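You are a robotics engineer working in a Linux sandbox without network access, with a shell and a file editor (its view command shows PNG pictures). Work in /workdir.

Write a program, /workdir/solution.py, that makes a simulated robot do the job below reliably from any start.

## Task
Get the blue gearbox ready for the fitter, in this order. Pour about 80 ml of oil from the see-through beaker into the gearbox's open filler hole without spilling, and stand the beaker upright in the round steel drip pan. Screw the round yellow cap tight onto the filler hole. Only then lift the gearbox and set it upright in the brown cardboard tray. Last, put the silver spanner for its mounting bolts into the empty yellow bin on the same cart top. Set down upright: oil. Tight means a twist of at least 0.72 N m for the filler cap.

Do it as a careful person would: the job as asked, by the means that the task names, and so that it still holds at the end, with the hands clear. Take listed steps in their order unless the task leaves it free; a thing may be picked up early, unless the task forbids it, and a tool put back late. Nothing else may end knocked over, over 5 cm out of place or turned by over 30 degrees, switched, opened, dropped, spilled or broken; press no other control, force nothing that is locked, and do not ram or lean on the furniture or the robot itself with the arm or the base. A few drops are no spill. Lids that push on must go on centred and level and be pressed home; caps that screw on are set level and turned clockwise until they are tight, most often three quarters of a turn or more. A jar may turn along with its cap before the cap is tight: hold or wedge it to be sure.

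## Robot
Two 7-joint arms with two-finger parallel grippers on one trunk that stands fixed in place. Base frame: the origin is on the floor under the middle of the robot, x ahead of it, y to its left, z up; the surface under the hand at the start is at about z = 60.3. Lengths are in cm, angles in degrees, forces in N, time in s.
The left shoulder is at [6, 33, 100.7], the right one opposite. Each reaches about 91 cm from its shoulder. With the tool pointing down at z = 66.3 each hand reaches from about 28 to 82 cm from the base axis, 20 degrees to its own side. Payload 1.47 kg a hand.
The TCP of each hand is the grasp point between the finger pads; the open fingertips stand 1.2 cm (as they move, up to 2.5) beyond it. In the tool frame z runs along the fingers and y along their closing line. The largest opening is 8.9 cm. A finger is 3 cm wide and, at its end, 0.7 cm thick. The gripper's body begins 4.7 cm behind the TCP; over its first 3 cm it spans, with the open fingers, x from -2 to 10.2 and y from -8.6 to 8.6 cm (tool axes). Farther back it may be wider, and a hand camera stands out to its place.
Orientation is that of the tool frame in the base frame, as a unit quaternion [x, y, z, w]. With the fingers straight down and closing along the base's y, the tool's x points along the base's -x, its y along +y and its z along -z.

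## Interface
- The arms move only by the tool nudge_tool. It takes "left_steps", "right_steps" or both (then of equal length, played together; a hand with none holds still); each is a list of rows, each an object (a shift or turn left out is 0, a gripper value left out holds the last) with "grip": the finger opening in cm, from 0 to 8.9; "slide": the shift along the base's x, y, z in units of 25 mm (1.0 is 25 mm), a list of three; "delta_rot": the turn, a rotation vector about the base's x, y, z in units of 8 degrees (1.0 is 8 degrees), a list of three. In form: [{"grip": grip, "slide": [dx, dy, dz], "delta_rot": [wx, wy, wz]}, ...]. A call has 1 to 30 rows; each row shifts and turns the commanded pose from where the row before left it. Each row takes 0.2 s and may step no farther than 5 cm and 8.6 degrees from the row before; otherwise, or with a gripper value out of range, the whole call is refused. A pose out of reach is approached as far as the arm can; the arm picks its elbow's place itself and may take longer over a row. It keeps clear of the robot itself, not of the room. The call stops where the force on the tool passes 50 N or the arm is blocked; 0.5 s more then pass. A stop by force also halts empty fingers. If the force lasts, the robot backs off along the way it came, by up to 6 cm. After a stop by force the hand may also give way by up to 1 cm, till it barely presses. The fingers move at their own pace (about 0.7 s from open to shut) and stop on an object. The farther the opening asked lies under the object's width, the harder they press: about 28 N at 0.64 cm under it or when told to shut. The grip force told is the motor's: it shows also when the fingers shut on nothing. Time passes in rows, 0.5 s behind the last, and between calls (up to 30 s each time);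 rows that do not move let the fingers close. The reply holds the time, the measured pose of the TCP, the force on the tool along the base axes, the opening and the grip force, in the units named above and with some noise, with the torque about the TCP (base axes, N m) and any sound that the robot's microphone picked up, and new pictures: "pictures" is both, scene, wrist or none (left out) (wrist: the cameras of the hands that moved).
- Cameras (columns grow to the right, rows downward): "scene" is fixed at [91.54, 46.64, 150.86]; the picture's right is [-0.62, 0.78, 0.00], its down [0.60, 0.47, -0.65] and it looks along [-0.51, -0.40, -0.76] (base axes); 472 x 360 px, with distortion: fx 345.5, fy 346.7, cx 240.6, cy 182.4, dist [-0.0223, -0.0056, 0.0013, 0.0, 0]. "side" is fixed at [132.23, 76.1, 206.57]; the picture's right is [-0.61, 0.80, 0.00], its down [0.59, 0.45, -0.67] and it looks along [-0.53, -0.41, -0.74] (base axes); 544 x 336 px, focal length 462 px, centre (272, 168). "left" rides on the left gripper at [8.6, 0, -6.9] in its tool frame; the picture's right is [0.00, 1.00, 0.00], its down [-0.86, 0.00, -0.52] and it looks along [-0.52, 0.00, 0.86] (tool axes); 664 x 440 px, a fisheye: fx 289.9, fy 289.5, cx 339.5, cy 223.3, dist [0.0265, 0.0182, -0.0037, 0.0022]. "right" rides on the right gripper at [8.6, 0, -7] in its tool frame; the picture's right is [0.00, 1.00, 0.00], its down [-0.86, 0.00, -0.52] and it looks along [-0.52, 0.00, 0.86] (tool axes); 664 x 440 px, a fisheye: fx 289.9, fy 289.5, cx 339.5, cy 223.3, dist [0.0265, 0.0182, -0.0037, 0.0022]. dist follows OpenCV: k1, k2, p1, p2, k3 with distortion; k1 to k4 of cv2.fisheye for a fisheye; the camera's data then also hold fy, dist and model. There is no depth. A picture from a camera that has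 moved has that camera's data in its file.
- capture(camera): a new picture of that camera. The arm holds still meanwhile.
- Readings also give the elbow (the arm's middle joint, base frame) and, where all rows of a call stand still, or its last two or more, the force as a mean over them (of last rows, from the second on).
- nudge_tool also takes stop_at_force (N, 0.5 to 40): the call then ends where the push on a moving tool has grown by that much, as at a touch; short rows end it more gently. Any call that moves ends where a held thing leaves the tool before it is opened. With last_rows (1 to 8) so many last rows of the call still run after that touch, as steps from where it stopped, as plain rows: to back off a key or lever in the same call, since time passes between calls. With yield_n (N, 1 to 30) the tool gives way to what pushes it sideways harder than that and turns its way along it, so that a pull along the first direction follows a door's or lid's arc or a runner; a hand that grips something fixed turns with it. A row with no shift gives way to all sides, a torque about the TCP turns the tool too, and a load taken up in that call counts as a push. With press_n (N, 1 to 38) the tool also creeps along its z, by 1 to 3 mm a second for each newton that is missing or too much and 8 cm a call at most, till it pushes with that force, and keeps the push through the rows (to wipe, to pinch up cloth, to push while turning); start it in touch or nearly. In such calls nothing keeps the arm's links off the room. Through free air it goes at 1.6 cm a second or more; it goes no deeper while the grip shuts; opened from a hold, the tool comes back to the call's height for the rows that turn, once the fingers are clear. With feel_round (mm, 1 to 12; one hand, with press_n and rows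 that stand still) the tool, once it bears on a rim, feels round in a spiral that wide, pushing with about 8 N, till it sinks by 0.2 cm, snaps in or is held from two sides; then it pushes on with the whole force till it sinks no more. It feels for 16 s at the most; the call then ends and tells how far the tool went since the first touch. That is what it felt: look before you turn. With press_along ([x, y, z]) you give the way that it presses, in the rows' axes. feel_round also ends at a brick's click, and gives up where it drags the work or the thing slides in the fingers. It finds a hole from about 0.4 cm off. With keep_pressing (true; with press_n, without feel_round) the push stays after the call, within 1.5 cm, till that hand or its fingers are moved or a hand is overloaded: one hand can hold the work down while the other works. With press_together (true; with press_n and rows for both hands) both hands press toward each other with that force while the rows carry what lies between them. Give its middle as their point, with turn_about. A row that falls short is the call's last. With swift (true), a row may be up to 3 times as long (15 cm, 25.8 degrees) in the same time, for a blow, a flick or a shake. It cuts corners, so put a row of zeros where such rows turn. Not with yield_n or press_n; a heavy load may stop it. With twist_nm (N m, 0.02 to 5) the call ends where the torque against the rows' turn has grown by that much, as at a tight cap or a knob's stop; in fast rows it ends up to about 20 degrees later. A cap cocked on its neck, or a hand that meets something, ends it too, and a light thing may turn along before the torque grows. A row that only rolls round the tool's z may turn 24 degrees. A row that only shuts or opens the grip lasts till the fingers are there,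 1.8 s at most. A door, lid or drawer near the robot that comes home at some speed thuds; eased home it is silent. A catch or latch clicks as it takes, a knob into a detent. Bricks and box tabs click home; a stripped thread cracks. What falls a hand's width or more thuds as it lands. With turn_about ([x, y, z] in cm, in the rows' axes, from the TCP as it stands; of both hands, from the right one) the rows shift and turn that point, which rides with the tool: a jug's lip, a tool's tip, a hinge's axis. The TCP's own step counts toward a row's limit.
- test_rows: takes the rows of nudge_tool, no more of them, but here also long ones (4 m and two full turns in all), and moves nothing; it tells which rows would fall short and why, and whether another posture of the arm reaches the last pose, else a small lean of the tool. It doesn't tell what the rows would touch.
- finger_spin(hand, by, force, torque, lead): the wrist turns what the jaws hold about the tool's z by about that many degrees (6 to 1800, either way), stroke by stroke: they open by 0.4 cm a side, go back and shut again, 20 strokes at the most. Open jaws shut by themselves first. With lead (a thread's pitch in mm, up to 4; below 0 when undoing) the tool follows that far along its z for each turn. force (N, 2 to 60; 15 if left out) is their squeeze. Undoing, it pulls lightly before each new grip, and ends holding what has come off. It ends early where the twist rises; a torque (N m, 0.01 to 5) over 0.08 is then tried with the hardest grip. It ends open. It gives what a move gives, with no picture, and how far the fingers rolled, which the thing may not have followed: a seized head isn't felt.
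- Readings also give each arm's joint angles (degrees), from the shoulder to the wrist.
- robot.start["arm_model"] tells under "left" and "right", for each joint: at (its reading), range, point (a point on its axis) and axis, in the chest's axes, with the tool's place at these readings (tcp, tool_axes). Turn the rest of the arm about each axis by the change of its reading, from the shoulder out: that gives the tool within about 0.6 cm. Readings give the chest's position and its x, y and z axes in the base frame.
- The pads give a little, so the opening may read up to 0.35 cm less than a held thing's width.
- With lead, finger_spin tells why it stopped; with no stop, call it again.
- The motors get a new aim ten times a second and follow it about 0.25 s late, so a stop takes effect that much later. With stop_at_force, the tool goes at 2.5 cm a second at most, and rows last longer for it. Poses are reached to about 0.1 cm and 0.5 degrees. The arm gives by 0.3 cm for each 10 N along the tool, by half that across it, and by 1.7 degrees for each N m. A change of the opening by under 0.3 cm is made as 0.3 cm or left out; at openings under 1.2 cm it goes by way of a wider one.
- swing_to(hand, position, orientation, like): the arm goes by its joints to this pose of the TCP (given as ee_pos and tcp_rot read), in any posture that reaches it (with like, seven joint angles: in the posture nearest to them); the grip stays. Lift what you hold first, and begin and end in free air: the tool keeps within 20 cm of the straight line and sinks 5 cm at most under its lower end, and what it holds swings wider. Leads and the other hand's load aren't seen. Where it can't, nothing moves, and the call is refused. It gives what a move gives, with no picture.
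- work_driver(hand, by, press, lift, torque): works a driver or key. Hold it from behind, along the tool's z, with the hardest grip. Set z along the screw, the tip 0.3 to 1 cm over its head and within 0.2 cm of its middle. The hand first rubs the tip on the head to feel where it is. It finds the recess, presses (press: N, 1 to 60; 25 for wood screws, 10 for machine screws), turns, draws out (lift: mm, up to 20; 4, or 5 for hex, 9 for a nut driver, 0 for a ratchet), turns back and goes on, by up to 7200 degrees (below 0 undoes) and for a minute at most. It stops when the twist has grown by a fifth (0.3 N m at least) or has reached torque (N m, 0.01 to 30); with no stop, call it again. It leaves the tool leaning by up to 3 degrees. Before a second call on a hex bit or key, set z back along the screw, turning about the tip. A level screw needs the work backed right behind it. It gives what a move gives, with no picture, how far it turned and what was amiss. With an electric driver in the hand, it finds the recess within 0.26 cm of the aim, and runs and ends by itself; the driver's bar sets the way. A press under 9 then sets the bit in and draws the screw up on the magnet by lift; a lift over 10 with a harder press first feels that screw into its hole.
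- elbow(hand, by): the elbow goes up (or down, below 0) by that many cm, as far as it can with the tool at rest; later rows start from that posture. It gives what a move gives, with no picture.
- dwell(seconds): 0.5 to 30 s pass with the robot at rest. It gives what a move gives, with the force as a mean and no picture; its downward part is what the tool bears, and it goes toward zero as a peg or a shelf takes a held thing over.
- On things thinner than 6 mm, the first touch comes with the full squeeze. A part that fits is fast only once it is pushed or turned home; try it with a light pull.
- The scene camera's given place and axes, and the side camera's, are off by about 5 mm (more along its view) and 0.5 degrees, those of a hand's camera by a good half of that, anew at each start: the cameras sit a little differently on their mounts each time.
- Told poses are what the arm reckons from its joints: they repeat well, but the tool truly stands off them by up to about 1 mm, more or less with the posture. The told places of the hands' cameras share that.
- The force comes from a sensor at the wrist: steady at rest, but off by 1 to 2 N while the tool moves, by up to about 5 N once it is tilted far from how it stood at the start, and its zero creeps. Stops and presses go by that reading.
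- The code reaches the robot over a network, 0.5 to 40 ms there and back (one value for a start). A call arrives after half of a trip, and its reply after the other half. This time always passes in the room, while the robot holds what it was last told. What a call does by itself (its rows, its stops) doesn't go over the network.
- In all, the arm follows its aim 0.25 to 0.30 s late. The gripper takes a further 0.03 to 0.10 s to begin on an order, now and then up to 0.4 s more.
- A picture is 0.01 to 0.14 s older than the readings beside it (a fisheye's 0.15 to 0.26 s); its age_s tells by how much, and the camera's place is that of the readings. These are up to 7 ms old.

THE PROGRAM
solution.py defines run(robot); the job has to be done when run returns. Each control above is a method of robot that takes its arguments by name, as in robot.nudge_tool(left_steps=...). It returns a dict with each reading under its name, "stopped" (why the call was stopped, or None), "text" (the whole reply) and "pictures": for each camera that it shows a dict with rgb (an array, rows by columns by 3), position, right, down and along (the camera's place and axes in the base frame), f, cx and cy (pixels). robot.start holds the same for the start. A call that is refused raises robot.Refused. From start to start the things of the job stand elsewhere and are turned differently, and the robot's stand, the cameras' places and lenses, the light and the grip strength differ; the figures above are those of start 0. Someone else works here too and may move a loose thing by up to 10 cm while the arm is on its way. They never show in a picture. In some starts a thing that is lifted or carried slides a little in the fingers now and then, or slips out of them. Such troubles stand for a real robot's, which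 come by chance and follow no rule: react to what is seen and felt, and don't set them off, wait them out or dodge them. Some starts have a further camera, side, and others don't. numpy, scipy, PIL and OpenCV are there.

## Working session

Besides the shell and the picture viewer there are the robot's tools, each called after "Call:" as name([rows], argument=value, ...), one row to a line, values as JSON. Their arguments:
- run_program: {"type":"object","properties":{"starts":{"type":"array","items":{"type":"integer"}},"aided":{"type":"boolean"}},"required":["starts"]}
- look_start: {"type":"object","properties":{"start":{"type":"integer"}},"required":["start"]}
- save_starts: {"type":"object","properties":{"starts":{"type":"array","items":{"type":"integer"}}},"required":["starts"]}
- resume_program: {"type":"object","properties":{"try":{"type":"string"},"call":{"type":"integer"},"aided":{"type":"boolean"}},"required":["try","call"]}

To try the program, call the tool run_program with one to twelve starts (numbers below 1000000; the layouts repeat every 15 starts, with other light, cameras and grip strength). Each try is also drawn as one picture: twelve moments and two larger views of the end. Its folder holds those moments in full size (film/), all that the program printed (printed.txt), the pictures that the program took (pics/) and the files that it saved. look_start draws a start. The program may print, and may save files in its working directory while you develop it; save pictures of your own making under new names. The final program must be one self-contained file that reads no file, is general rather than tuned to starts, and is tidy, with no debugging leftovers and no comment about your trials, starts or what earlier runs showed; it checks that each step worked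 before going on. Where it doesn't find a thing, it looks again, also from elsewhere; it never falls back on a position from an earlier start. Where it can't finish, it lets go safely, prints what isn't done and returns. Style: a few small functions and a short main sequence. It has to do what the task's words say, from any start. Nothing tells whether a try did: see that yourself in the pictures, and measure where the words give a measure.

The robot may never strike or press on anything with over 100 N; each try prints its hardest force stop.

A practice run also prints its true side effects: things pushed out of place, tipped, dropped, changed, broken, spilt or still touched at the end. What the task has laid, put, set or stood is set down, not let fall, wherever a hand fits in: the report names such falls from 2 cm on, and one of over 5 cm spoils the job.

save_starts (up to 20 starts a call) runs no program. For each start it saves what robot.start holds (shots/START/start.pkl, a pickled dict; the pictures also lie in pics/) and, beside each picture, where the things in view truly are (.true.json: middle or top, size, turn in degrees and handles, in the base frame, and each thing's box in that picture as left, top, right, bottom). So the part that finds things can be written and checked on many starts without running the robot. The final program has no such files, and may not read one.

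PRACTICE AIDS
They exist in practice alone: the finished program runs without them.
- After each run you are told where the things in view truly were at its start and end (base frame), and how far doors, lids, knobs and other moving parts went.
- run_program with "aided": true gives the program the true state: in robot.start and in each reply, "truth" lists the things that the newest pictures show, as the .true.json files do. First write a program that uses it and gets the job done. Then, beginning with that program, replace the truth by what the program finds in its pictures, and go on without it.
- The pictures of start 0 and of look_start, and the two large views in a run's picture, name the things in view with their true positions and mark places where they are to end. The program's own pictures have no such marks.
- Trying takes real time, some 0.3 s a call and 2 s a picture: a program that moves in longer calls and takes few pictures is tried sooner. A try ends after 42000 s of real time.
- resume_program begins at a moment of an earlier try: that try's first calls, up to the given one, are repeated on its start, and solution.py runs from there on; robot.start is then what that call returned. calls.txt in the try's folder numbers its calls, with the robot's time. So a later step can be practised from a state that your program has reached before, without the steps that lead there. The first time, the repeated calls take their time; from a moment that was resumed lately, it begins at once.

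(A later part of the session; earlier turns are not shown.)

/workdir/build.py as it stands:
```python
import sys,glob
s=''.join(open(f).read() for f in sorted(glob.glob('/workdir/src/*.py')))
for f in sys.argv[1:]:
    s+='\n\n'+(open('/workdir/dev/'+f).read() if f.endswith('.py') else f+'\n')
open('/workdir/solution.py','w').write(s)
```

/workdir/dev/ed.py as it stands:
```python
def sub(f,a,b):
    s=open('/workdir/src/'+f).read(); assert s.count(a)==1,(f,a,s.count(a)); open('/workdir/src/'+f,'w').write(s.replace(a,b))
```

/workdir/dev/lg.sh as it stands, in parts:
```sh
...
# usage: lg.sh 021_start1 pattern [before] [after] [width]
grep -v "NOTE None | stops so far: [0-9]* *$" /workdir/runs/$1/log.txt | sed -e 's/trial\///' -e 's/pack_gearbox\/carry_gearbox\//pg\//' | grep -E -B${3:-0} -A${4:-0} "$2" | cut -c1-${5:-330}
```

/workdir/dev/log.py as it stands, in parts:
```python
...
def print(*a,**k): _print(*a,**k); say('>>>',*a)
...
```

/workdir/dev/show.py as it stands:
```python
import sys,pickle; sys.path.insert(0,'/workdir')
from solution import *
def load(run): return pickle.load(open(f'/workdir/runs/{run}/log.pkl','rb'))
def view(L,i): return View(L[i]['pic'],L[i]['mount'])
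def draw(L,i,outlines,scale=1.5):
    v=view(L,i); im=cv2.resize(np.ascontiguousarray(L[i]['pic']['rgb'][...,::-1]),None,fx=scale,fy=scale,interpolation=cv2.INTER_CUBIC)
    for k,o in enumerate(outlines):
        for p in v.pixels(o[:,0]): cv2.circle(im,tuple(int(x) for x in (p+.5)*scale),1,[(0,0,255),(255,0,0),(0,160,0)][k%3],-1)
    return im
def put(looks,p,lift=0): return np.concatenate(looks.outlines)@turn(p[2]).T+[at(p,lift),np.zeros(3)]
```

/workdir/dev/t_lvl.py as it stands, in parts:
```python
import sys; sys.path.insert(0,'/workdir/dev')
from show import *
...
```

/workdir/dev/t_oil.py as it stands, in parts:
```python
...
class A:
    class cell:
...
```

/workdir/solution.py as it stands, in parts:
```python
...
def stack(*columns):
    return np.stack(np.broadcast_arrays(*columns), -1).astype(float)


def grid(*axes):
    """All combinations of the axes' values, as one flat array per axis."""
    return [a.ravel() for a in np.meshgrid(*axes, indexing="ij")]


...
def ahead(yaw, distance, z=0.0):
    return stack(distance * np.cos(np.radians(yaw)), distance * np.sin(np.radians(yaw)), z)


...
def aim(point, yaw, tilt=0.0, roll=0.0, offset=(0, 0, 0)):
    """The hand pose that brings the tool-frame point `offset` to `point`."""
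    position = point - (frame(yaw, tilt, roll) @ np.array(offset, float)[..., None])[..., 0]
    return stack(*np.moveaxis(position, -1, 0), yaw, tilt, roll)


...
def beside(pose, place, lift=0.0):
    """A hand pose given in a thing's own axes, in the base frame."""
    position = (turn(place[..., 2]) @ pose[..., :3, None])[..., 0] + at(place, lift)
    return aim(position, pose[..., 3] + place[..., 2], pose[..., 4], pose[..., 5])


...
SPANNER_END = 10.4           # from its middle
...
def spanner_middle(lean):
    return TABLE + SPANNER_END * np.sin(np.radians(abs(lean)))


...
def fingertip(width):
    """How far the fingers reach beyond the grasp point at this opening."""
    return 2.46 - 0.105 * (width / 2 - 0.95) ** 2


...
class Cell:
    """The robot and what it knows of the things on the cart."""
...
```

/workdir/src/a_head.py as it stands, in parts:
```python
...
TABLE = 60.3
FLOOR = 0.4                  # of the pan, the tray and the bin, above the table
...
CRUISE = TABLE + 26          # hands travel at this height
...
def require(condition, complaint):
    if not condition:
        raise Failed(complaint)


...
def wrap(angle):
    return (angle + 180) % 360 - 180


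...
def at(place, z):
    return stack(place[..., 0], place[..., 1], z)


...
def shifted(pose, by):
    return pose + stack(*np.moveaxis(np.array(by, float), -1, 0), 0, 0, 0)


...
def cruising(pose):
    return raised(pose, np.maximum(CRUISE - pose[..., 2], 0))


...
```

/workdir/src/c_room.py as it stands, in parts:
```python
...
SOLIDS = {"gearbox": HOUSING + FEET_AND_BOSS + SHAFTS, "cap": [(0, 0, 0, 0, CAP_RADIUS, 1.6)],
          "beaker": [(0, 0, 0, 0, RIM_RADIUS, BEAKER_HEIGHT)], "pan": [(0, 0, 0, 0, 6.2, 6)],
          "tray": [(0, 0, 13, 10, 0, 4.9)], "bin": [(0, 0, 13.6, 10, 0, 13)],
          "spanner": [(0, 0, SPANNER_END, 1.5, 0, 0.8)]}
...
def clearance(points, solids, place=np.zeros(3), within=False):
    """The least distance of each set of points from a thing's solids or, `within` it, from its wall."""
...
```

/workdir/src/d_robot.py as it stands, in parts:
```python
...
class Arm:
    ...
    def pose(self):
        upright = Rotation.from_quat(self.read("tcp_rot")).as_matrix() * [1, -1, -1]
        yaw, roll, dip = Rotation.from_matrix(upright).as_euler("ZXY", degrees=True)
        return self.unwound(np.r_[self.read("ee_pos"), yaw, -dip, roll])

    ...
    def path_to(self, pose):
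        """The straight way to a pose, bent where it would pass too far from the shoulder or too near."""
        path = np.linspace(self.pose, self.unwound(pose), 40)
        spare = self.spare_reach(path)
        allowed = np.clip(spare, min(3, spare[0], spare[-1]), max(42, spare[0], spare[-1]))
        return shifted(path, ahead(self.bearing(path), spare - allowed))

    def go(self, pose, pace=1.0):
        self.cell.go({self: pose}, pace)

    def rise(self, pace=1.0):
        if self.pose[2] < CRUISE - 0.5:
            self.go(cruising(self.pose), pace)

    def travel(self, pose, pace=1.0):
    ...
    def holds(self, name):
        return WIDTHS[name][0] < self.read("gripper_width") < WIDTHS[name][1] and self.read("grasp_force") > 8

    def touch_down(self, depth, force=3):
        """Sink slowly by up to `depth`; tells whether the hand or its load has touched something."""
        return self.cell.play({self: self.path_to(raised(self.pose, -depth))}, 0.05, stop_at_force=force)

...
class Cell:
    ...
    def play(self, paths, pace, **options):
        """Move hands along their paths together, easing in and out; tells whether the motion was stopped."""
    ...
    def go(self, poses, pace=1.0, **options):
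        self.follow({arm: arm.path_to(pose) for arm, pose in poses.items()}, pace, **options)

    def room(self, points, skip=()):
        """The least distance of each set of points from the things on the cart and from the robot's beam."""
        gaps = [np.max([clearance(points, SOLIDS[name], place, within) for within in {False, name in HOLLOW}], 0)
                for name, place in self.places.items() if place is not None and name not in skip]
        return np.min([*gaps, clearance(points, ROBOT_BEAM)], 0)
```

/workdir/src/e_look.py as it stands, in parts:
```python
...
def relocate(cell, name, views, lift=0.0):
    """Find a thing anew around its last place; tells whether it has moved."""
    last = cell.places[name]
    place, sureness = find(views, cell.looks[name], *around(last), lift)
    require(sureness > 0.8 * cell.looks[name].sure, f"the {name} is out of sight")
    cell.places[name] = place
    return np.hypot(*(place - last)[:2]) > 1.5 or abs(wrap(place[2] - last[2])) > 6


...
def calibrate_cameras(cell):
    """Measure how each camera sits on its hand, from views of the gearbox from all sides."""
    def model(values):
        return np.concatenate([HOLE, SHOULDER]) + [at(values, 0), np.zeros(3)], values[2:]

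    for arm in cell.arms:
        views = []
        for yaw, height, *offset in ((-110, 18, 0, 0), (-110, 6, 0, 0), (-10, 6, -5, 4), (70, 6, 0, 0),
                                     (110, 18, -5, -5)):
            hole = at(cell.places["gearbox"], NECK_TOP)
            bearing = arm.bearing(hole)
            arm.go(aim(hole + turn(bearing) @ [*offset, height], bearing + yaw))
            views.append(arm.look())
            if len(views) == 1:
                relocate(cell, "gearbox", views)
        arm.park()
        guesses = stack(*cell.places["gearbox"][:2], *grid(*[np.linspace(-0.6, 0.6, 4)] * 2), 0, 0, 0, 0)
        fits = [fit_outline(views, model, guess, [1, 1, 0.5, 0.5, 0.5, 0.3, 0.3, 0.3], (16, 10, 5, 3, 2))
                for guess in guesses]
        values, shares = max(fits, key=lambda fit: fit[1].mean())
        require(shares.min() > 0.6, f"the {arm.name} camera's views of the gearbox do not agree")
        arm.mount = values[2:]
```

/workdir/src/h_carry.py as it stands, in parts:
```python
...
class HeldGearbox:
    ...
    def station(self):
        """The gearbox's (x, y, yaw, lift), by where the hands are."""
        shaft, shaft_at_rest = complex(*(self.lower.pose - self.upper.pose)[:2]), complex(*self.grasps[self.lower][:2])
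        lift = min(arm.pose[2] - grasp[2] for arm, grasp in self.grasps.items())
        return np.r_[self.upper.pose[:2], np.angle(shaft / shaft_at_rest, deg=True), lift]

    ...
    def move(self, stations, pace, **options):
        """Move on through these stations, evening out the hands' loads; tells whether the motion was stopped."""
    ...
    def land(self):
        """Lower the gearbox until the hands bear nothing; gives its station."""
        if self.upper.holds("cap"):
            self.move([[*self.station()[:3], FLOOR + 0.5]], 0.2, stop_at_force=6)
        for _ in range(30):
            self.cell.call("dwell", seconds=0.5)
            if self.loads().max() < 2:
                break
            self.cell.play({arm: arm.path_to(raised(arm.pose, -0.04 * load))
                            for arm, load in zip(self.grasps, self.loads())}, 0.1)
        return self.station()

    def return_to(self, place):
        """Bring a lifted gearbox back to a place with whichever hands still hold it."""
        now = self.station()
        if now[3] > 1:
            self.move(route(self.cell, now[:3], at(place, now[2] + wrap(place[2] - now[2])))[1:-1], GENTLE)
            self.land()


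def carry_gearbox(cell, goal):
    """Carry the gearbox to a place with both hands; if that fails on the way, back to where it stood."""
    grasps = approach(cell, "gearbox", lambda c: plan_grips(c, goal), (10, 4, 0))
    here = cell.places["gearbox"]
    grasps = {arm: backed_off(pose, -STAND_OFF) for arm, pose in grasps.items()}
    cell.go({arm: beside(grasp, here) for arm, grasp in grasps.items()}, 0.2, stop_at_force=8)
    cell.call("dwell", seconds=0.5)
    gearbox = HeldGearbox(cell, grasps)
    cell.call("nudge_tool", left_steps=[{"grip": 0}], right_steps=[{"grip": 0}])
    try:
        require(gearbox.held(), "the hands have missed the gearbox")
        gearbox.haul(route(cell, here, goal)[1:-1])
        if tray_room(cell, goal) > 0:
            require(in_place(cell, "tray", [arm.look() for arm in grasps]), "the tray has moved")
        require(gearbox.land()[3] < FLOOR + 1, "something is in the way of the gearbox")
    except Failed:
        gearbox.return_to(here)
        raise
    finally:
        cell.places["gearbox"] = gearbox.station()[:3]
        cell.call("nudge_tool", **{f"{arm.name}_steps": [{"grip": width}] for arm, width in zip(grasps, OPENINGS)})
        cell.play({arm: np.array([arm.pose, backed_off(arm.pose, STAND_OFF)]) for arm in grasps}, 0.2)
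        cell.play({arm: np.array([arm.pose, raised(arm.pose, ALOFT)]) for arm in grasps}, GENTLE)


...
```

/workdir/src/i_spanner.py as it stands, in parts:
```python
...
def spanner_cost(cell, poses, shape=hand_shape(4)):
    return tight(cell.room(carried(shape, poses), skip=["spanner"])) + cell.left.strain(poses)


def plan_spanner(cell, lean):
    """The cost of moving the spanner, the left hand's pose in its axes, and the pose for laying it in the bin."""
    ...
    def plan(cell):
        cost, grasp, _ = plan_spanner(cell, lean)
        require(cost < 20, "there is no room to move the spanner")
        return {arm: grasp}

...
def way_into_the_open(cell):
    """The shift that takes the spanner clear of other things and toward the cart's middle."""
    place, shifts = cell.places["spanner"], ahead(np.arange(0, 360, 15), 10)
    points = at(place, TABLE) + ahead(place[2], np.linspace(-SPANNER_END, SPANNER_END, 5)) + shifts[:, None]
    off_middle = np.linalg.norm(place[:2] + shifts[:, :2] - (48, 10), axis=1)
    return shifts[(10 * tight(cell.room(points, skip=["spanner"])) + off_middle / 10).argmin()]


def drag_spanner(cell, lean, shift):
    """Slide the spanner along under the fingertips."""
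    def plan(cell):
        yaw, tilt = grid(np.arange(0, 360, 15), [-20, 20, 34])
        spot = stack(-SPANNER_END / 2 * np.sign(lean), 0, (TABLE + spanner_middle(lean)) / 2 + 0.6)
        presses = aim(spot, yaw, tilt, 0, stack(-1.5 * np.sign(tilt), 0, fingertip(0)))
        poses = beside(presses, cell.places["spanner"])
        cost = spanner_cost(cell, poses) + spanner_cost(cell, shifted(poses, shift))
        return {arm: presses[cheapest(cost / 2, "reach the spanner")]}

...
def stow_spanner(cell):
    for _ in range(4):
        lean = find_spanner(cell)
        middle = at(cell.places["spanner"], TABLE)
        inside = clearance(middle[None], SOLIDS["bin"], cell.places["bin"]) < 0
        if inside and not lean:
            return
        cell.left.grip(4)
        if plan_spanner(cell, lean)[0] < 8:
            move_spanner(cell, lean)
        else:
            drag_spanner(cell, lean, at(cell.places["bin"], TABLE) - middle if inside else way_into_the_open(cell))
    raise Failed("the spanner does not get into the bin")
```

```bash
cd /workdir; grep -E "^#(20[5-9]|21[0-9]|220) " runs/028_start54/log.txt | cut -c1-400; grep -n "PLAN_GRIPS" -A1 runs/028_start54/log.txt | cut -c1-300; tail -30 runs/028_start54/calls.txt | head -14 | cut -c1-300
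```

```text
#206 t365 r26 survey  | L16 [38.1 50.0 100.0 0.1 0.2 0.1] F[-0.4 0.0 -0.1] T[0.0 -0.05 0.02] w8.84 g0.1 q[-9 -23 -17 133 -7 69 -21] | R16 [37.9 -49.8 100.0 0.3 0.1 -0.2] F[-0.2 -0.4 -0.7] T[0.06 -0.03 0.0] w8.88 g0.0 q[-1 -24 -23 133 -10 70 -19]
#207 t376 r25 pack_gearbox/carry_gearbox/approach/plan_grips/swing swing_to | R0 [45.2 -8.8 94.3 163.2 39.8 -0.0] F[0.3 -0.9 -0.2] T[0.12 0.08 -0.1] w8.88 g0.1 q[-27 41 63 92 -4 93 -125]
#208 t377 r2 pack_gearbox/carry_gearbox/approach/plan_grips/grip  | L1 [38.1 50.0 100.0 0.1 0.2 0.1] F[-0.1 0.1 0.0] T[-0.01 -0.04 0.01] w3.76 g0.0 q[-9 -23 -17 133 -7 69 -21]
#209 t381 r9 pack_gearbox/carry_gearbox/approach/plan_grips/swing swing_to | L0 [29.6 -9.0 88.5 3.1 34.0 -0.2] F[0.4 -0.1 -0.1] T[0.02 0.0 0.01] w3.76 g0.1 q[64 31 22 102 126 -60 -61]
#210 t382 r2 pack_gearbox/carry_gearbox/approach/travel  | R1 [45.2 -8.8 92.1 163.1 40.0 0.0] F[0.0 -0.8 -0.6] T[0.11 0.07 -0.1] w8.88 g0.1 q[-27 42 62 94 -5 91 -125]
#211 t383 r1 pack_gearbox/carry_gearbox/approach/travel  | L1 [29.6 -8.9 86.2 3.0 34.0 0.4] F[0.0 -0.1 -0.2] T[0.01 -0.04 0.02] w3.76 g0.0 q[65 34 21 102 124 -59 -58]
#216 t390 r11 pack_gearbox/carry_gearbox/approach  | L10 [29.6 -9.0 79.5 4.1 34.2 0.3] F[-0.2 -0.1 0.1] T[0.02 -0.04 0.03] w3.76 g0.1 q[93 41 -15 100 143 -44 -66] | R10 [45.1 -8.7 85.2 164.1 40.2 0.1] F[0.2 -0.7 -0.5] T[0.11 0.09 -0.08] w8.88 g0.1 q[-24 48 58 97 -10 84 -127]
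213:   PLAN_GRIPS {'right': array([ -2.17,   0.79,  75.26, 340.  ,  40.  ,   0.  ]), 'left': array([ 13.3 ,  -0.  ,  69.46, 180.  ,  34.  ,   0.  ])}
214-#210 t382 r2 pack_gearbox/carry_gearbox/approach/travel  | R1 [45.2 -8.8 92.1 163.1 40.0 0.0] F[0.0 -0.8 -0.6] T[0.11 0.07 -0.1] w8.88 g0.1 q[-27 42 62 94 -5 91 -125]
273 455.0 s nudge_tool
274 456.1 s dwell
275 457.0 s nudge_tool
276 458.0 s dwell
277 458.8 s nudge_tool
278 459.8 s dwell
279 460.9 s dwell
280 460.9 s capture
281 461.9 s dwell
282 462.0 s capture
283 463.6 s nudge_tool
284 465.5 s nudge_tool
285 467.7 s nudge_tool
286 468.6 s nudge_tool
```

```bash
cd /workdir; cp -r src dev/src_028; cat > /tmp/p1.py <<'EOF'
import sys; sys.path.insert(0,'/workdir/dev')
from ed import sub
sub('e_look.py','''    require(sureness > 0.8 * cell.looks[name].sure, f"the {name} is out of sight")
    cell.places[name] = place
    return np.hypot(*(place - last)[:2]) > 1.5 or abs(wrap(place[2] - last[2])) > 6
''','''    moved = np.hypot(*(place - last)[:2]) > 1.5 or abs(wrap(place[2] - last[2])) > 6
    require(sureness > (0.8 if moved else 0.6) * cell.looks[name].sure, f"the {name} is out of sight")
    cell.places[name] = place
    return moved
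''')
sub('d_robot.py','''        if self.pose[2] < CRUISE - 0.5:
            self.go(cruising(self.pose), pace)
''','''        """Go straight up to cruising height; where the robot's own body bars that, on toward the arm's side."""
        if self.pose[2] < CRUISE - 0.5:
            require(not self.cell.play({self: self.path_to(cruising(self.pose))}, pace), "the hand does not come free")
        if self.pose[2] < CRUISE - 1.2:
            self.go(shifted(cruising(self.pose), [3, 8 * self.side, 0]), pace)
''')
sub('j_main.py','''        for arm in cell.arms:
            action(arm)''','''        for arm in sorted(cell.arms, key=lambda arm: -arm.pose[2]):
            action(arm)''')
EOF
python3 /tmp/p1.py; for s in 42 43 44 46 47 48 49 50 52 53 54 55; do echo == $s; grep -E ">>> +(LOSE|then|landed)" runs/028_start$s/log.txt | cut -c1-200; done
```

```text
== 42
>>>   landed [ 57.44 -17.37 -89.68   0.3 ] [60.2, -19.3, 66.5] 2
>>> LOSE cap 2 of 7 tray gap -0.1
>>>   then {'name': 'worm gearbox', 'centre': [65.4, -19.1, 69.7], 'size': [21.0, 16.6, 11.8], 'yaw': -98.0, 'tilt': 22, 'foot_top_z': [60.3, 79.2]}
>>>   landed [ 57.43 -17.35 -88.13   0.88] [62.0, -20.1, 66.2] 0
>>>   landed [ 79.29 -10.89 -90.15   0.45] [82.1, -12.8, 66.6] 0
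== 43
>>> LOSE cap 4 of 13 tray gap 9.9
>>>   then {'name': 'worm gearbox', 'centre': [47.7, -2.3, 69.6], 'size': [21.0, 16.6, 11.8], 'yaw': -158.0, 'tilt': 35, 'foot_top_z': [59.9, 79.3]}
>>>   landed [  34.03   -4.28 -109.93    2.58] [37.3, -4.7, 67.9] 13
>>>   landed [  78.01    8.82 -179.77    0.48] [76.0, 6.1, 66.6] 0
== 44
== 46
>>> LOSE cap 5 of 10 tray gap -3.7
>>>   then {'name': 'worm gearbox', 'centre': [56.2, -6.4, 71.7], 'size': [21.0, 16.6, 11.8], 'yaw': -153.0, 'tilt': 5, 'foot_top_z': [64.7, 78.7]}
>>>   landed [  50.52   -4.29 -174.83    7.04] [49.5, -8.6, 66.2] 0
>>>   landed [  70.37   -0.07 -103.18    0.35] [72.6, -2.7, 66.6] 0
== 47
== 48
>>> LOSE cap 16 of 38 tray gap -4.5
>>>   then {'name': 'worm gearbox', 'centre': [44.6, -0.2, 70.3], 'size': [21.0, 16.6, 11.8], 'yaw': 138.0, 'tilt': 29, 'foot_top_z': [58.8, 81.8]}
>>>   landed [36.18  2.51 -1.61  6.8 ] [35.7, 6.1, 69.6] 35
>>>   landed [59.75 -4.04  2.27  0.46] [61.7, -1.3, 66.6] 0
== 49
>>> LOSE shaft 8 of 14 tray gap -0.4
>>>   then {'name': 'worm gearbox', 'centre': [53.4, -5.2, 73.0], 'size': [21.0, 16.6, 11.8], 'yaw': 39.0, 'tilt': 1, 'foot_top_z': [66.8, 79.2]}
>>>   landed [ 27.61  -6.15 -19.37   0.08] [30.4, -4.3, 66.2] 0
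>>>   landed [76.05 -9.64 91.39  0.5 ] [73.5, -7.6, 66.6] 0
== 50
>>>   landed [52.14 -3.39 72.01  0.05] [50.1, -0.6, 66.2] 0
>>> LOSE cap 6 of 8 tray gap -4.9
>>>   then {'name': 'worm gearbox', 'centre': [68.7, 1.2, 71.5], 'size': [21.0, 16.6, 11.8], 'yaw': 64.0, 'tilt': 22, 'foot_top_z': [61.2, 81.9]}
>>>   landed [51.94 -3.38 71.46  7.11] [50.1, -0.9, 71.6] 21
== 52
>>>   landed [ 53.27  -7.61 142.3   -0.01] [50.2, -8.5, 66.2] 0
>>> LOSE cap 5 of 8 tray gap -4.9
>>>   then {'name': 'worm gearbox', 'centre': [65.5, -9.5, 69.3], 'size': [21.0, 16.6, 11.8], 'yaw': 124.0, 'tilt': 19, 'foot_top_z': [60.3, 78.4]}
>>>   landed [ 53.38  -7.28 144.08   1.5 ] [50.7, -7.4, 66.2] 0
== 53
>>> LOSE cap 1 of 11 tray gap 19.3
>>>   then {'name': 'worm gearbox', 'centre': [44.5, -19.2, 70.0], 'size': [21.0, 16.6, 11.8], 'yaw': -49.0, 'tilt': 25, 'foot_top_z': [60.3, 79.8]}
>>>   landed [ 40.17 -19.67 -44.44   0.43] [44.2, -19.0, 66.2] 0
>>>   landed [ 75.63  -6.22 -89.52   0.39] [78.4, -8.1, 66.6] 0
== 54
>>> LOSE cap 8 of 11 tray gap -4.9
>>>   then {'name': 'worm gearbox', 'centre': [57.6, -12.8, 69.7], 'size': [21.0, 16.6, 11.8], 'yaw': 119.0, 'tilt': 22, 'foot_top_z': [60.3, 79.1]}
>>>   landed [  42.81   -8.15 -175.55    1.55] [40.3, -11.2, 66.2] 0
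== 55
>>> LOSE shaft 8 of 14 tray gap -4.9
>>>   then {'name': 'worm gearbox', 'centre': [54.2, -15.4, 73.2], 'size': [21.0, 16.6, 11.8], 'yaw': 126.0, 'tilt': 1, 'foot_top_z': [67.1, 79.3]}
>>>   landed [ 38.2  -10.7   61.23   0.08] [36.5, -7.6, 66.2] 0
>>>   landed [  75.21  -19.17 -175.06    0.28] [73.5, -22.2, 66.6] 0
```

```bash
cd /workdir; for s in 30 31 32 33 34 35 36 37 38 39 40 41; do echo == $s; grep -E "^#.*(carry_gearbox  \||haul/move)" runs/027_start$s/log.txt | sed -e 's/pack_gearbox\///' | awk '{printf "%s %s %s %s,%s,%s | ", $2,$4,$6,$7,$8,$9} END {print ""}' | cut -c1-700; done
```

```text
== 30
t496 carry_gearbox L7 [37.5,-10.5,66.4 | t499 carry_gearbox L1 [37.4,-10.6,66.5 | t500 carry_gearbox/haul/move L2 [37.4,-10.5,68.7 | t501 carry_gearbox/haul/move L1 [37.6,-10.4,69.0 | t504 carry_gearbox/haul/move L16 [46.7,-2.4,69.0 | t507 carry_gearbox/haul/move L12 [51.2,3.4,69.4 | t519 carry_gearbox L1 [51.1,3.3,66.8 | t521 carry_gearbox L7 [52.0,5.5,69.2 | t524 carry_gearbox L13 [52.1,5.5,88.2 | t572 carry_gearbox L7 [43.7,-2.3,72.4 | t574 carry_gearbox L1 [43.8,-2.2,72.5 | t576 carry_gearbox/haul/move L5 [43.7,-2.1,79.2 | t576 carry_gearbox/haul/move L1 [43.8,-2.2,79.5 | t578 carry_gearbox/haul/move L8 [54.1,0.8,79.4 | t581 carry_gearbox/haul/move L9 [64.5,3.9,79.4 | t599 carry_gearbox 
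== 31
t487 carry_gearbox L6 [45.5,-4.9,72.6 | t490 carry_gearbox L1 [45.5,-4.9,72.6 | t491 carry_gearbox/haul/move L5 [45.3,-4.8,79.2 | t492 carry_gearbox/haul/move L1 [45.4,-5.1,79.6 | t495 carry_gearbox/haul/move L12 [53.8,-3.2,79.5 | t498 carry_gearbox/haul/move L11 [62.3,-1.5,79.4 | t501 carry_gearbox/haul/move L12 [70.6,0.2,79.2 | t518 carry_gearbox L1 [70.6,-0.2,73.0 | t520 carry_gearbox L7 [70.3,2.3,75.1 | t524 carry_gearbox L13 [70.3,2.3,94.2 | 
== 32
t465 carry_gearbox L7 [36.2,-12.1,72.5 | t468 carry_gearbox L1 [36.2,-12.0,72.5 | t469 carry_gearbox/haul/move L5 [36.0,-11.8,79.1 | t470 carry_gearbox/haul/move L1 [36.2,-12.2,79.5 | t472 carry_gearbox/haul/move L10 [50.9,-10.2,79.4 | t475 carry_gearbox/haul/move L8 [62.1,-9.0,79.4 | t477 carry_gearbox/haul/move L8 [73.2,-7.6,79.4 | t500 carry_gearbox L1 [73.2,-7.9,72.9 | t502 carry_gearbox L7 [72.9,-5.6,75.2 | t505 carry_gearbox L13 [72.9,-5.6,94.2 | 
== 33
t484 carry_gearbox L7 [36.8,11.9,66.4 | t486 carry_gearbox L1 [36.8,11.9,66.5 | t488 carry_gearbox/haul/move L5 [36.9,11.8,73.6 | t490 carry_gearbox/haul/move L1 [37.0,12.1,74.0 | t492 carry_gearbox/haul/move L10 [51.3,10.3,74.0 | t494 carry_gearbox/haul/move L8 [62.2,9.0,74.0 | t515 carry_gearbox L1 [62.2,9.0,67.2 | t517 carry_gearbox L7 [63.9,10.9,69.3 | t520 carry_gearbox L13 [64.0,10.9,88.4 | 
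== 34
t483 carry_gearbox L7 [27.8,-6.2,72.5 | t486 carry_gearbox L1 [27.8,-6.2,72.5 | t488 carry_gearbox/haul/move L5 [27.7,-6.1,79.2 | t488 carry_gearbox/haul/move L1 [27.9,-6.3,79.5 | t491 carry_gearbox/haul/move L11 [43.3,-6.2,79.4 | t494 carry_gearbox/haul/move L11 [58.7,-5.8,79.3 | t496 carry_gearbox/haul/move L8 [70.3,-6.0,79.3 | t517 carry_gearbox L1 [70.4,-6.1,73.0 | t519 carry_gearbox L7 [69.9,-3.9,75.4 | t523 carry_gearbox L13 [69.8,-4.1,94.4 | 
== 35
t490 carry_gearbox L7 [52.4,7.5,66.5 | t492 carry_gearbox L1 [52.3,7.5,66.5 | t494 carry_gearbox/haul/move L5 [52.3,7.6,73.5 | t496 carry_gearbox/haul/move L1 [52.4,7.7,73.6 | t497 carry_gearbox/haul/move L6 [58.8,7.2,73.6 | t518 carry_gearbox L1 [58.8,7.0,67.0 | t520 carry_gearbox L7 [59.6,8.8,69.8 | t524 carry_gearbox L13 [59.6,8.8,88.8 | t576 carry_gearbox L7 [46.0,0.5,66.3 | t578 carry_gearbox L1 [46.0,0.4,66.2 | t580 carry_gearbox/haul/move L5 [46.0,0.5,73.3 | t581 carry_gearbox/haul/move L1 [45.9,0.4,73.5 | t583 carry_gearbox/haul/move L8 [57.5,1.5,73.4 | t585 carry_gearbox/haul/move L8 [69.0,2.5,73.3 | t601 carry_gearbox L1 [69.0,2.5,66.7 | t603 carry_gearbox L7 [66.6,4.2,68.2 | t606 
== 36
t539 carry_gearbox L6 [48.5,-6.9,72.5 | t542 carry_gearbox L1 [48.5,-6.8,72.6 | t543 carry_gearbox/haul/move L2 [48.5,-6.7,74.6 | t544 carry_gearbox/haul/move L1 [48.6,-7.0,75.0 | t547 carry_gearbox/haul/move L11 [50.9,-6.1,75.1 | t550 carry_gearbox/haul/move L11 [53.4,-5.4,75.0 | t568 carry_gearbox L1 [53.7,-5.5,72.6 | t570 carry_gearbox L7 [52.2,-3.6,75.0 | t574 carry_gearbox L13 [52.2,-3.6,94.1 | t619 carry_gearbox L7 [53.8,-5.4,72.5 | t621 carry_gearbox L1 [53.8,-5.4,72.6 | t623 carry_gearbox/haul/move L5 [53.6,-5.4,79.0 | t624 carry_gearbox/haul/move L1 [53.8,-5.4,79.6 | t627 carry_gearbox/haul/move L11 [68.1,-0.7,79.4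 | t629 carry_gearbox/haul/move L11 [82.5,3.9,79.3 | t649 carry_gearb
== 37
t529 carry_gearbox L6 [35.5,-4.0,72.5 | t532 carry_gearbox L1 [35.4,-4.0,72.5 | t533 carry_gearbox/haul/move L2 [35.4,-3.7,74.8 | t534 carry_gearbox/haul/move L1 [35.5,-4.1,75.0 | t537 carry_gearbox/haul/move L12 [46.3,-6.1,75.0 | t539 carry_gearbox/haul/move L8 [53.4,-7.5,75.0 | t555 carry_gearbox L1 [53.3,-7.4,72.5 | t557 carry_gearbox L7 [54.0,-6.6,75.4 | t560 carry_gearbox L13 [54.0,-6.6,94.5 | t608 carry_gearbox L6 [44.0,-0.6,66.4 | t611 carry_gearbox L1 [43.9,-0.7,66.4 | t613 carry_gearbox/haul/move L5 [43.9,-0.5,73.2 | t614 carry_gearbox/haul/move L1 [43.9,-0.5,73.6 | t617 carry_gearbox/haul/move L13 [62.6,-0.6,73.6 | t619 carry_gearbox/haul/move L10 [77.4,-1.4,73.7 | t639 carry_gearb
== 38
t571 carry_gearbox L7 [39.8,-19.6,72.5 | t573 carry_gearbox L1 [39.8,-19.5,72.5 | t575 carry_gearbox/haul/move L5 [39.7,-19.4,79.0 | t576 carry_gearbox/haul/move L1 [39.8,-19.6,79.5 | t578 carry_gearbox/haul/move L11 [54.4,-14.1,79.4 | t580 carry_gearbox/haul/move L8 [64.8,-9.9,79.5 | t583 carry_gearbox/haul/move L8 [75.6,-5.8,79.3 | t604 carry_gearbox L1 [75.5,-6.2,73.0 | t606 carry_gearbox L7 [74.9,-3.2,74.4 | t610 carry_gearbox L13 [74.8,-3.3,93.4 | 
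== 39
t483 carry_gearbox L6 [35.1,-4.4,66.5 | t486 carry_gearbox L1 [35.0,-4.4,66.5 | t488 carry_gearbox/haul/move L5 [35.0,-4.4,73.5 | t488 carry_gearbox/haul/move L1 [35.0,-4.4,73.6 | t491 carry_gearbox/haul/move L12 [44.1,-3.0,73.6 | t494 carry_gearbox/haul/move L12 [55.8,-2.8,73.8 | t497 carry_gearbox/haul/move L12 [69.1,-5.2,73.9 | t516 carry_gearbox L1 [69.1,-5.4,67.0 | t518 carry_gearbox L7 [69.1,-3.2,69.8 | t521 carry_gearbox L13 [69.0,-3.3,88.7 | 
== 40
t548 carry_gearbox L6 [43.5,-1.2,66.5 | t550 carry_gearbox L1 [43.4,-1.2,66.4 | t552 carry_gearbox/haul/move L5 [43.3,-1.2,73.6 | t553 carry_gearbox/haul/move L1 [43.4,-1.2,73.5 | t556 carry_gearbox/haul/move L12 [59.2,-8.6,73.6 | t584 carry_gearbox L1 [43.4,-1.2,66.5 | t586 carry_gearbox L7 [43.8,0.7,69.1 | t589 carry_gearbox L13 [43.8,0.7,88.1 | t660 carry_gearbox L7 [37.5,-11.0,72.5 | t662 carry_gearbox L1 [37.5,-11.0,72.5 | t663 carry_gearbox/haul/move L2 [37.3,-11.0,75.0 | t664 carry_gearbox/haul/move L1 [37.6,-11.0,75.1 | t667 carry_gearbox/haul/move L11 [40.2,-11.9,74.9 | t670 carry_gearbox/haul/move L11 [42.7,-13.2,75.0 | t685 carry_gearbox L1 [43.0,-13.4,72.6 | t687 carry_gearbox L7
== 41
t468 carry_gearbox L7 [35.8,-15.9,72.5 | t471 carry_gearbox L1 [35.8,-15.9,72.6 | t472 carry_gearbox/haul/move L5 [35.6,-15.8,79.3 | t473 carry_gearbox/haul/move L1 [35.9,-16.0,79.5 | t477 carry_gearbox/haul/move L15 [48.3,-12.6,79.4 | t481 carry_gearbox/haul/move L16 [60.8,-9.2,79.4 | t484 carry_gearbox/haul/move L12 [70.0,-6.9,79.5 | t504 carry_gearbox L1 [70.0,-7.1,73.0 | t506 carry_gearbox L7 [69.7,-6.0,75.8 | t509 carry_gearbox L13 [69.6,-6.0,94.8 | 
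```

```bash
cd /workdir; cat > /tmp/p2.py <<'EOF'
import sys; sys.path.insert(0,'/workdir/dev')
from ed import sub
sub('h_carry.py','''            self.move([[*self.station()[:3], FLOOR + 0.5]], 0.2, stop_at_force=6)
        for _ in range(30):
''','''            self.move([[*self.station()[:3], FLOOR + 0.5]], 0.2, stop_at_force=6)
        else:
            self.lower.touch_down(self.lower.pose[2] - self.grasps[self.lower][2], force=15)
        for _ in range(15):
''')
sub('h_carry.py','''    def return_to(self, place):
        """Bring a lifted gearbox back to a place with whichever hands still hold it."""
        now = self.station()
        if now[3] > 1:
''','''    def rescue(self, start, goal):
        """Bring a lifted gearbox back to its start or, if it has slipped and one end trails in the tray, on."""
        now = self.station()
        far_end = at(self.upper.pose - 0.7 * (self.lower.pose - self.upper.pose), TABLE)
        trails = not self.upper.holds("cap") and self.cell.inside(far_end, "tray")
        place = goal if trails else start
        if now[3] > 1:
''')
sub('h_carry.py','gearbox.return_to(here)','gearbox.rescue(here, goal)')
sub('h_carry.py','''    """Carry the gearbox to a place with both hands; if that fails on the way, back to where it stood."""''','''    """Carry the gearbox to a place with both hands."""''')
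sub('d_robot.py','''    def room(self, points, skip=()):''','''    def inside(self, point, name):
        return clearance(point[None], SOLIDS[name], self.places[name]) < 0

    def room(self, points, skip=()):''')
sub('i_spanner.py','''clearance(middle[None], SOLIDS["bin"], cell.places["bin"]) < 0''','''cell.inside(middle, "bin")''')
EOF
python3 /tmp/p2.py; dev/lg.sh 028_start55 ">>>|PLAN_SPANNER|FIND_SPANNER|WAY_INTO|cost" 0 0 250 | tail -40 | head -24; dev/lg.sh 028_start48 ">>>|PLAN_SPANNER|FIND_SPANNER|WAY_INTO|cost" 0 0 250 | tail -52 | head -20
```

```text
>>> Could not put the spanner into the bin: there is no room to reach the spanner
--
   FIND_SPANNER 0
>>>  at [65.2, 25.9, 60.6] -108.0 179
--
   PLAN_SPANNER (np.float64(1002.6731524579716), array([  0.  ,   0.  ,  62.64, 180.  ,   0.  ,   0.  ]), array([ 78.51,  16.13,  62.84, 437.36,   0.  , -24.  ]))
   WAY_INTO_THE_OPEN [-8.66 -5.    0.  ]
>>> drag 0 [-8.66 -5.    0.  ] [65.2, 25.9, 60.6] -108.0 179
   cost 500.7 reach the spanner
>>> Could not put the spanner into the bin: there is no room to reach the spanner
--
   FIND_SPANNER 0
>>>  at [65.2, 25.9, 60.6] -108.0 179
--
   PLAN_SPANNER (np.float64(1002.6731186357828), array([  0.  ,   0.  ,  62.64, 180.  ,   0.  ,   0.  ]), array([ 78.51,  16.13,  62.84, 437.33,   0.  , -24.  ]))
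   WAY_INTO_THE_OPEN [-8.66 -5.    0.  ]
>>> drag 0 [-8.66 -5.    0.  ] [65.2, 25.9, 60.6] -108.0 179
   cost 500.7 reach the spanner
>>> Could not put the spanner into the bin: there is no room to reach the spanner
--
   FIND_SPANNER 0
>>>  at [65.2, 25.9, 60.6] -108.0 179
--
   PLAN_SPANNER (np.float64(1002.6721329460828), array([  0.  ,   0.  ,  62.64, 180.  ,   0.  ,   0.  ]), array([ 78.5 ,  16.14,  62.84, 437.32,   0.  , -24.  ]))
>>> Could not put the spanner into the bin: there is no room to reach the spanner
--
   FIND_SPANNER -23
>>>  at [68.7, 44.8, 64.9] -16.0 22
--
   PLAN_SPANNER (np.float64(1004.2429445276265), array([  1.92,   0.  ,  66.38,   0.  , -11.  ,   0.  ]), array([ 76.47,  37.57,  63.3 , 346.31,  12.  ,   0.  ]))
>>> drag -23 [ 6.94 -7.1   0.  ] [68.7, 44.8, 64.9] -16.0 22
   cost 501.2 reach the spanner
>>> Could not put the spanner into the bin: there is no room to reach the spanner
--
   FIND_SPANNER -23
>>>  at [68.7, 44.8, 64.9] -16.0 22
--
   PLAN_SPANNER (np.float64(1004.2238460190129), array([  1.92,   0.  ,  66.38,   0.  , -11.  ,   0.  ]), array([ 76.5 ,  37.41,  63.3 , 345.51,  12.  ,   0.  ]))
>>> drag -23 [ 6.98 -7.22  0.  ] [68.7, 44.8, 64.9] -16.0 22
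   cost 501.2 reach the spanner
>>> Could not put the spanner into the bin: there is no room to reach the spanner
--
   FIND_SPANNER -23
>>>  at [68.7, 44.8, 64.9] -16.0 22
```

```bash
cd /workdir; cat > /tmp/p3.py <<'EOF'
import sys; sys.path.insert(0,'/workdir/dev')
from ed import sub
sub('i_spanner.py','''        yaw, tilt = grid(np.arange(0, 360, 15), [-20, 20, 34])
        spot = stack(-SPANNER_END / 2 * np.sign(lean), 0, (TABLE + spanner_middle(lean)) / 2 + 0.6)
        presses = aim(spot, yaw, tilt, 0, stack(-1.5 * np.sign(tilt), 0, fingertip(0)))
        poses = beside(presses, cell.places["spanner"])
        cost = spanner_cost(cell, poses) + spanner_cost(cell, shifted(poses, shift))
''','''        along, yaw, tilt = grid(np.arange(-6, 6.1, 3), np.arange(0, 360, 15), [-30, -20, 20, 34, 50])
        spots = stack(along, 0, spanner_middle(lean) + along * np.tan(np.radians(lean)) + 0.6)
        presses = aim(spots, yaw, tilt, 0, stack(-1.5 * np.sign(tilt), 0, fingertip(0)))
        poses = beside(presses, cell.places["spanner"])
        cost = (spanner_cost(cell, poses) + spanner_cost(cell, shifted(poses, shift))
                + abs(along + 6 * np.sign(lean)) / 3)
''')
sub('i_spanner.py','''        inside = cell.inside(middle, "bin")
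        if inside and not lean:
            return
''','''        inside = [cell.inside(middle + ahead(cell.places["spanner"][2], along), "bin") for along in (0, -8.5, 8.5)]
        if all(inside):
            return
''')
sub('i_spanner.py','''middle if inside else way_into''','''middle if inside[0] else way_into''')
EOF
python3 /tmp/p3.py; python3 build.py; cat > dev/t_drag.py <<'EOF'
import sys,pickle; sys.path.insert(0,'/workdir/dev')
from show import *
import solution as S
class R:
    start=pickle.load(open('/workdir/shots/0/start.pkl','rb'))
def trial(cell,lean):
    S.approach=lambda c,n,plan,**k: (_ for _ in ()).throw(StopIteration(plan(c)))
    if plan_spanner(cell,lean)[0]<8: return 'pick'
    try: S.drag_spanner(cell,lean,way_into_the_open(cell))
    except Failed: return 'none'
    except (StopIteration,RuntimeError) as e: return 'drag'
rng=np.random.default_rng(0)
from collections import Counter
for run in ['028_start55','028_start48']+[f'027_start{i}' for i in range(30,42)]:
    L=load(run); cell=Cell(R); cell.places=dict(L[-1]['places'])
    if run.startswith('028'):
        p=cell.places['spanner']; print(run,cell.places['bin'],p,[cell.inside(at(p,TABLE)+ahead(p[2],a),'bin') for a in (0,-8.5,8.5)], trial(cell,0))
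    b=cell.places['bin']; res=Counter()
    while sum(res.values())<25:
        p=np.r_[b[:2]+rng.uniform(-25,25,2),rng.uniform(0,360)]
        pts=at(p,TABLE)+ahead(p[2],np.linspace(-10,10,9))
        cell.places['spanner']=p
        g=clearance(pts,SOLIDS['bin'],b)
        if 1<g<5 and cell.room(pts,skip=['spanner'])>1 and np.hypot(*(p[:2]-(45,25)))<np.hypot(*(b[:2]-(45,25)))-3: res[trial(cell,0)]+=1
    print(run,dict(res))
EOF
OMP_NUM_THREADS=1 python3 dev/t_drag.py
```

```text
028_start55 [ 75.54777746  16.79143861 257.28550311] [ 65.2821787   25.82999998 252.24564486] [np.False_, np.False_, np.False_] drag
028_start55 {'pick': 12, 'drag': 13}
028_start48 [75.51944345 37.7887702   1.17008798] [ 68.5617776   44.89132683 344.27677198] [np.True_, np.False_, np.True_] none
028_start48 {'pick': 16, 'drag': 9}
027_start30 {'pick': 12, 'drag': 13}
027_start31 {'pick': 18, 'drag': 7}
027_start32 {'drag': 8, 'pick': 17}
027_start33 {'drag': 10, 'pick': 15}
027_start34 {'pick': 15, 'drag': 10}
027_start35 {'drag': 9, 'pick': 16}
027_start36 {'pick': 20, 'drag': 5}
027_start37 {'drag': 11, 'pick': 14}
027_start38 {'drag': 9, 'pick': 16}
027_start39 {'pick': 20, 'drag': 5}
027_start40 {'pick': 16, 'drag': 9}
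027_start41 {'drag': 7, 'pick': 18}
```

```bash
cd /workdir; for r in 025_start13 026_start25 026_start24; do echo == $r; grep -E "DROP|>>>" -B1 runs/$r/log.txt | cut -c1-170 | head -14; done; grep -l "arm_model" dev/*.py
```

```text
== 025_start13
   NOTE None | heard: thud
DROP at gap 4.888389319468667
>>> Could not put the spanner into the bin: dropped
--
  FIND spanner stow_spanner/find_spanner/find v15 z92 err [ 5.25 -8.12 21.77] sure 1.30 next 1.03 (2.2s)
>>> Could not put the spanner into the bin: the spanner is out of sight
--
  FIND spanner stow_spanner/find_spanner/find v21 z92 err [ 5.25 -8.22 21.91] sure 1.24 next 1.04 (2.1s)
>>> Could not put the spanner into the bin: the spanner is out of sight
--
  FIND spanner stow_spanner/find_spanner/find v27 z92 err [ 5.25 -8.07 21.72] sure 1.25 next 1.04 (2.1s)
>>> Could not put the spanner into the bin: the spanner is out of sight
--
  FIND spanner stow_spanner/find_spanner/find v33 z92 err [ 5.3  -8.61 21.81] sure 1.26 next 1.03 (2.5s)
== 026_start25
   FIND_SPANNER 0
>>>  at [54.8, 25.8, 60.7] -114.0 0
--
#41 t83 r2 stow_spanner/move_spanner/grip  | L1 [64.0 21.8 78.4 69.5 0.1 -9.4] F[-0.1 -0.3 0.2] T[0.04 0.0 0.01] w2.01 g0.1 q[0 32 11 109 -8 30 85]
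DROP at gap 2.4156283117707726
>>> Could not put the spanner into the bin: dropped
--
  FIND spanner stow_spanner/find_spanner/find_spanner/find v15 z92 err [-0.62  2.36  4.35] sure 1.29 next 1.28 (2.3s)
>>>  at [63.4, 25.4, 61.9] -95.0 90
>>> Could not put the spanner into the bin: the spanner is out of sight
--
  FIND spanner stow_spanner/find_spanner/find_spanner/find v21 z92 err [-0.65  2.3   4.39] sure 1.30 next 1.24 (2.4s)
>>>  at [63.4, 25.4, 61.9] -95.0 90
>>> Could not put the spanner into the bin: the spanner is out of sight
== 026_start24
   FIND_SPANNER 0
>>>  at [46.1, 30.0, 60.7] 76.0 0
--
   NOTE stopped in row 5 (left hand): the held thing left the tool; the commanded pose is now the measured one | heard: thud stopped in row 5 (left hand): the held thing 
>>> Could not put the spanner into the bin: a move was stopped: stopped in row 5 (left hand): the held thing left the tool; the commanded pose is now the measured one
--
  FIND spanner stow_spanner/find_spanner/find_spanner/find v15 z92 err [   5.11  -44.4  -167.9 ] sure 1.37 next 1.17 (2.2s)
>>>  at [48.5, 29.6, 61.9] 82.0 90
>>> Could not put the spanner into the bin: the spanner is out of sight
--
  FIND spanner stow_spanner/find_spanner/find_spanner/find v21 z92 err [   5.03  -44.45 -167.69] sure 1.33 next 1.15 (2.0s)
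>>>  at [48.5, 29.6, 61.9] 82.0 90
>>> Could not put the spanner into the bin: the spanner is out of sight
--
dev/t_goal.py
dev/t_plan.py
dev/t_tau.py
```

```bash
cd /workdir; grep -E "held thing left" -B2 -A3 runs/026_start24/log.txt | cut -c1-150 | head; grep -E "DROP" -B1 -A3 runs/025_start13/log.txt | cut -c1-150; cat > dev/rs.py <<'EOF'
_Cell_init=Cell.__init__
def _init(self,robot):
    if 'arm_model' not in robot.start: robot.start['arm_model']=ARM_MODEL
    _Cell_init(self,robot)
Cell.__init__=_init
EOF
python3 - <<'EOF'
import pickle
s=pickle.load(open('/workdir/shots/0/start.pkl','rb'))
open('/workdir/dev/rs.py','a').write('ARM_MODEL='+repr(s['arm_model'])+'\n')
EOF
tail -c 400 dev/rs.py; python3 build.py log.py rs.py 'STEPS=[("spanner",stow_spanner,["bin"])]'
```

```text
#38 t77 r3 stow_spanner/move_spanner/take_up  | L4 [46.3 29.9 64.8 75.8 0.1 -0.1] F[-0.1 -0.2 -1.1] T[0.05 -0.01 0.01] w1.36 g28.4 q[-10 34 9 137 -30 
#39 t79 r3 stow_spanner/move_spanner  | L5 [46.4 29.9 78.6 75.9 0.1 -0.1] F[0.0 -0.1 0.2] T[0.04 0.02 0.01] w0.0 g22.9 q[-24 8 27 142 -8 30 86]
   NOTE stopped in row 5 (left hand): the held thing left the tool; the commanded pose is now the measured one | heard: thud stopped in row 5 (left ha
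>>> Could not put the spanner into the bin: a move was stopped: stopped in row 5 (left hand): the held thing left the tool; the commanded pose is now 
#40 t80 r1 get_clear/let_go/grip  | L1 [46.4 29.9 78.6 75.9 0.1 -0.1] F[0.1 -0.2 -0.2] T[0.03 0.01 0.01] w2.48 g0.0 q[-24 8 27 142 -8 30 86]
#41 t81 r2 get_clear/rise  | L3 [46.3 29.9 86.3 75.9 0.1 -0.1] F[0.1 -0.2 -0.3] T[0.04 0.02 0.0] w2.48 g0.1 q[-24 -4 28 140 3 44 78]
#42 t84 r3 get_clear/park/swing swing_to | L0 [38.0 50.1 100.0 0.1 0.0 0.1] F[0.3 0.1 0.0] T[-0.01 0.04 0.01] w2.48 g0.1 q[-27 -22 -1 133 0 69 -28]
   NOTE None | heard: thud
DROP at gap 4.888389319468667
>>> Could not put the spanner into the bin: dropped
#42 t79 r2 get_clear/let_go/grip  | L1 [52.2 36.1 86.4 -34.7 0.2 0.1] F[-0.3 0.2 0.1] T[-0.02 -0.04 0.0] w5.47 g0.2 q[10 7 -14 127 2 46 -40]
#43 t81 r3 get_clear/park/swing swing_to | L0 [38.1 50.0 100.0 0.1 -0.0 -0.1] F[0.0 0.0 0.1] T[0.01 0.0 -0.01] w5.47 g0.0 q[-27 -22 -1 133 0 69 -28]
.63], [45.39, -9.05, 11.92]], 'axis': [[0.0, 0.0, 1.0], [-0.4512, 0.8924, 0.0], [-0.0297, -0.015, 0.9994], [-0.5189, 0.8548, -0.0026], [0.7713, 0.4669, -0.4326], [-0.5183, 0.8552, -0.0012], [-0.0001, -0.0015, -1.0]], 'slides': [False, False, False, False, False, False, False], 'tcp': [45.38, -9.07, -3.06], 'tool_axes': [[-1.0, -0.0029, 0.0002], [-0.0029, 1.0, -0.0015], [-0.0001, -0.0015, -1.0]]}}
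```

Call:
resume_program(try="026_start24", call=42, aided=true)

```text
start 24: the program ran to its end; ended at 214 s after 63 calls; force stops 0; side effects: none; picture: runs/029_start24/film.png
truly, at the start (base frame, cm): oil beaker middle [47.5, 14.3, 66.3], turned -7.0 degrees; worm gearbox middle [44.4, -6.7, 66.2], turned -177.0 degrees; wash beaker top [30.9, 19.0, 60.7], turned -90.0 degrees; kit tray top [67.3, -14.9, 60.7], turned -87.0 degrees; spanner middle [46.1, 30.0, 60.7], turned 76.0 degrees; parts bin middle [73.1, 24.1, 66.8], turned -44.0 degrees; cleaning pan middle [30.9, 19.0, 63.3], turned -90.0 degrees; filler cap middle [51.9, -23.0, 61.1], turned -90.0 degrees
truly, at the end (base frame, cm): oil beaker middle [47.5, 14.3, 66.3], turned -7.0 degrees; worm gearbox middle [44.4, -6.7, 66.2], turned -177.0 degrees; wash beaker top [30.9, 19.0, 60.7], turned -90.0 degrees; kit tray top [67.3, -14.9, 60.7], turned -87.0 degrees; spanner middle [73.1, 25.3, 62.3], turned 77.0 degrees; parts bin middle [73.1, 24.1, 66.8], turned -44.0 degrees
truly, parts that move: tool cart first drawer slides from 0 (shut) to 460 (open) mm: 0 at the start, 0 to 0 on the way, 0 at the end; tool cart second drawer slides from 0 (shut) to 460 (open) mm: 0 at the start, 0 to 0 on the way, 0 at the end
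The job is done.
real 289 calls 63 pics 15
```

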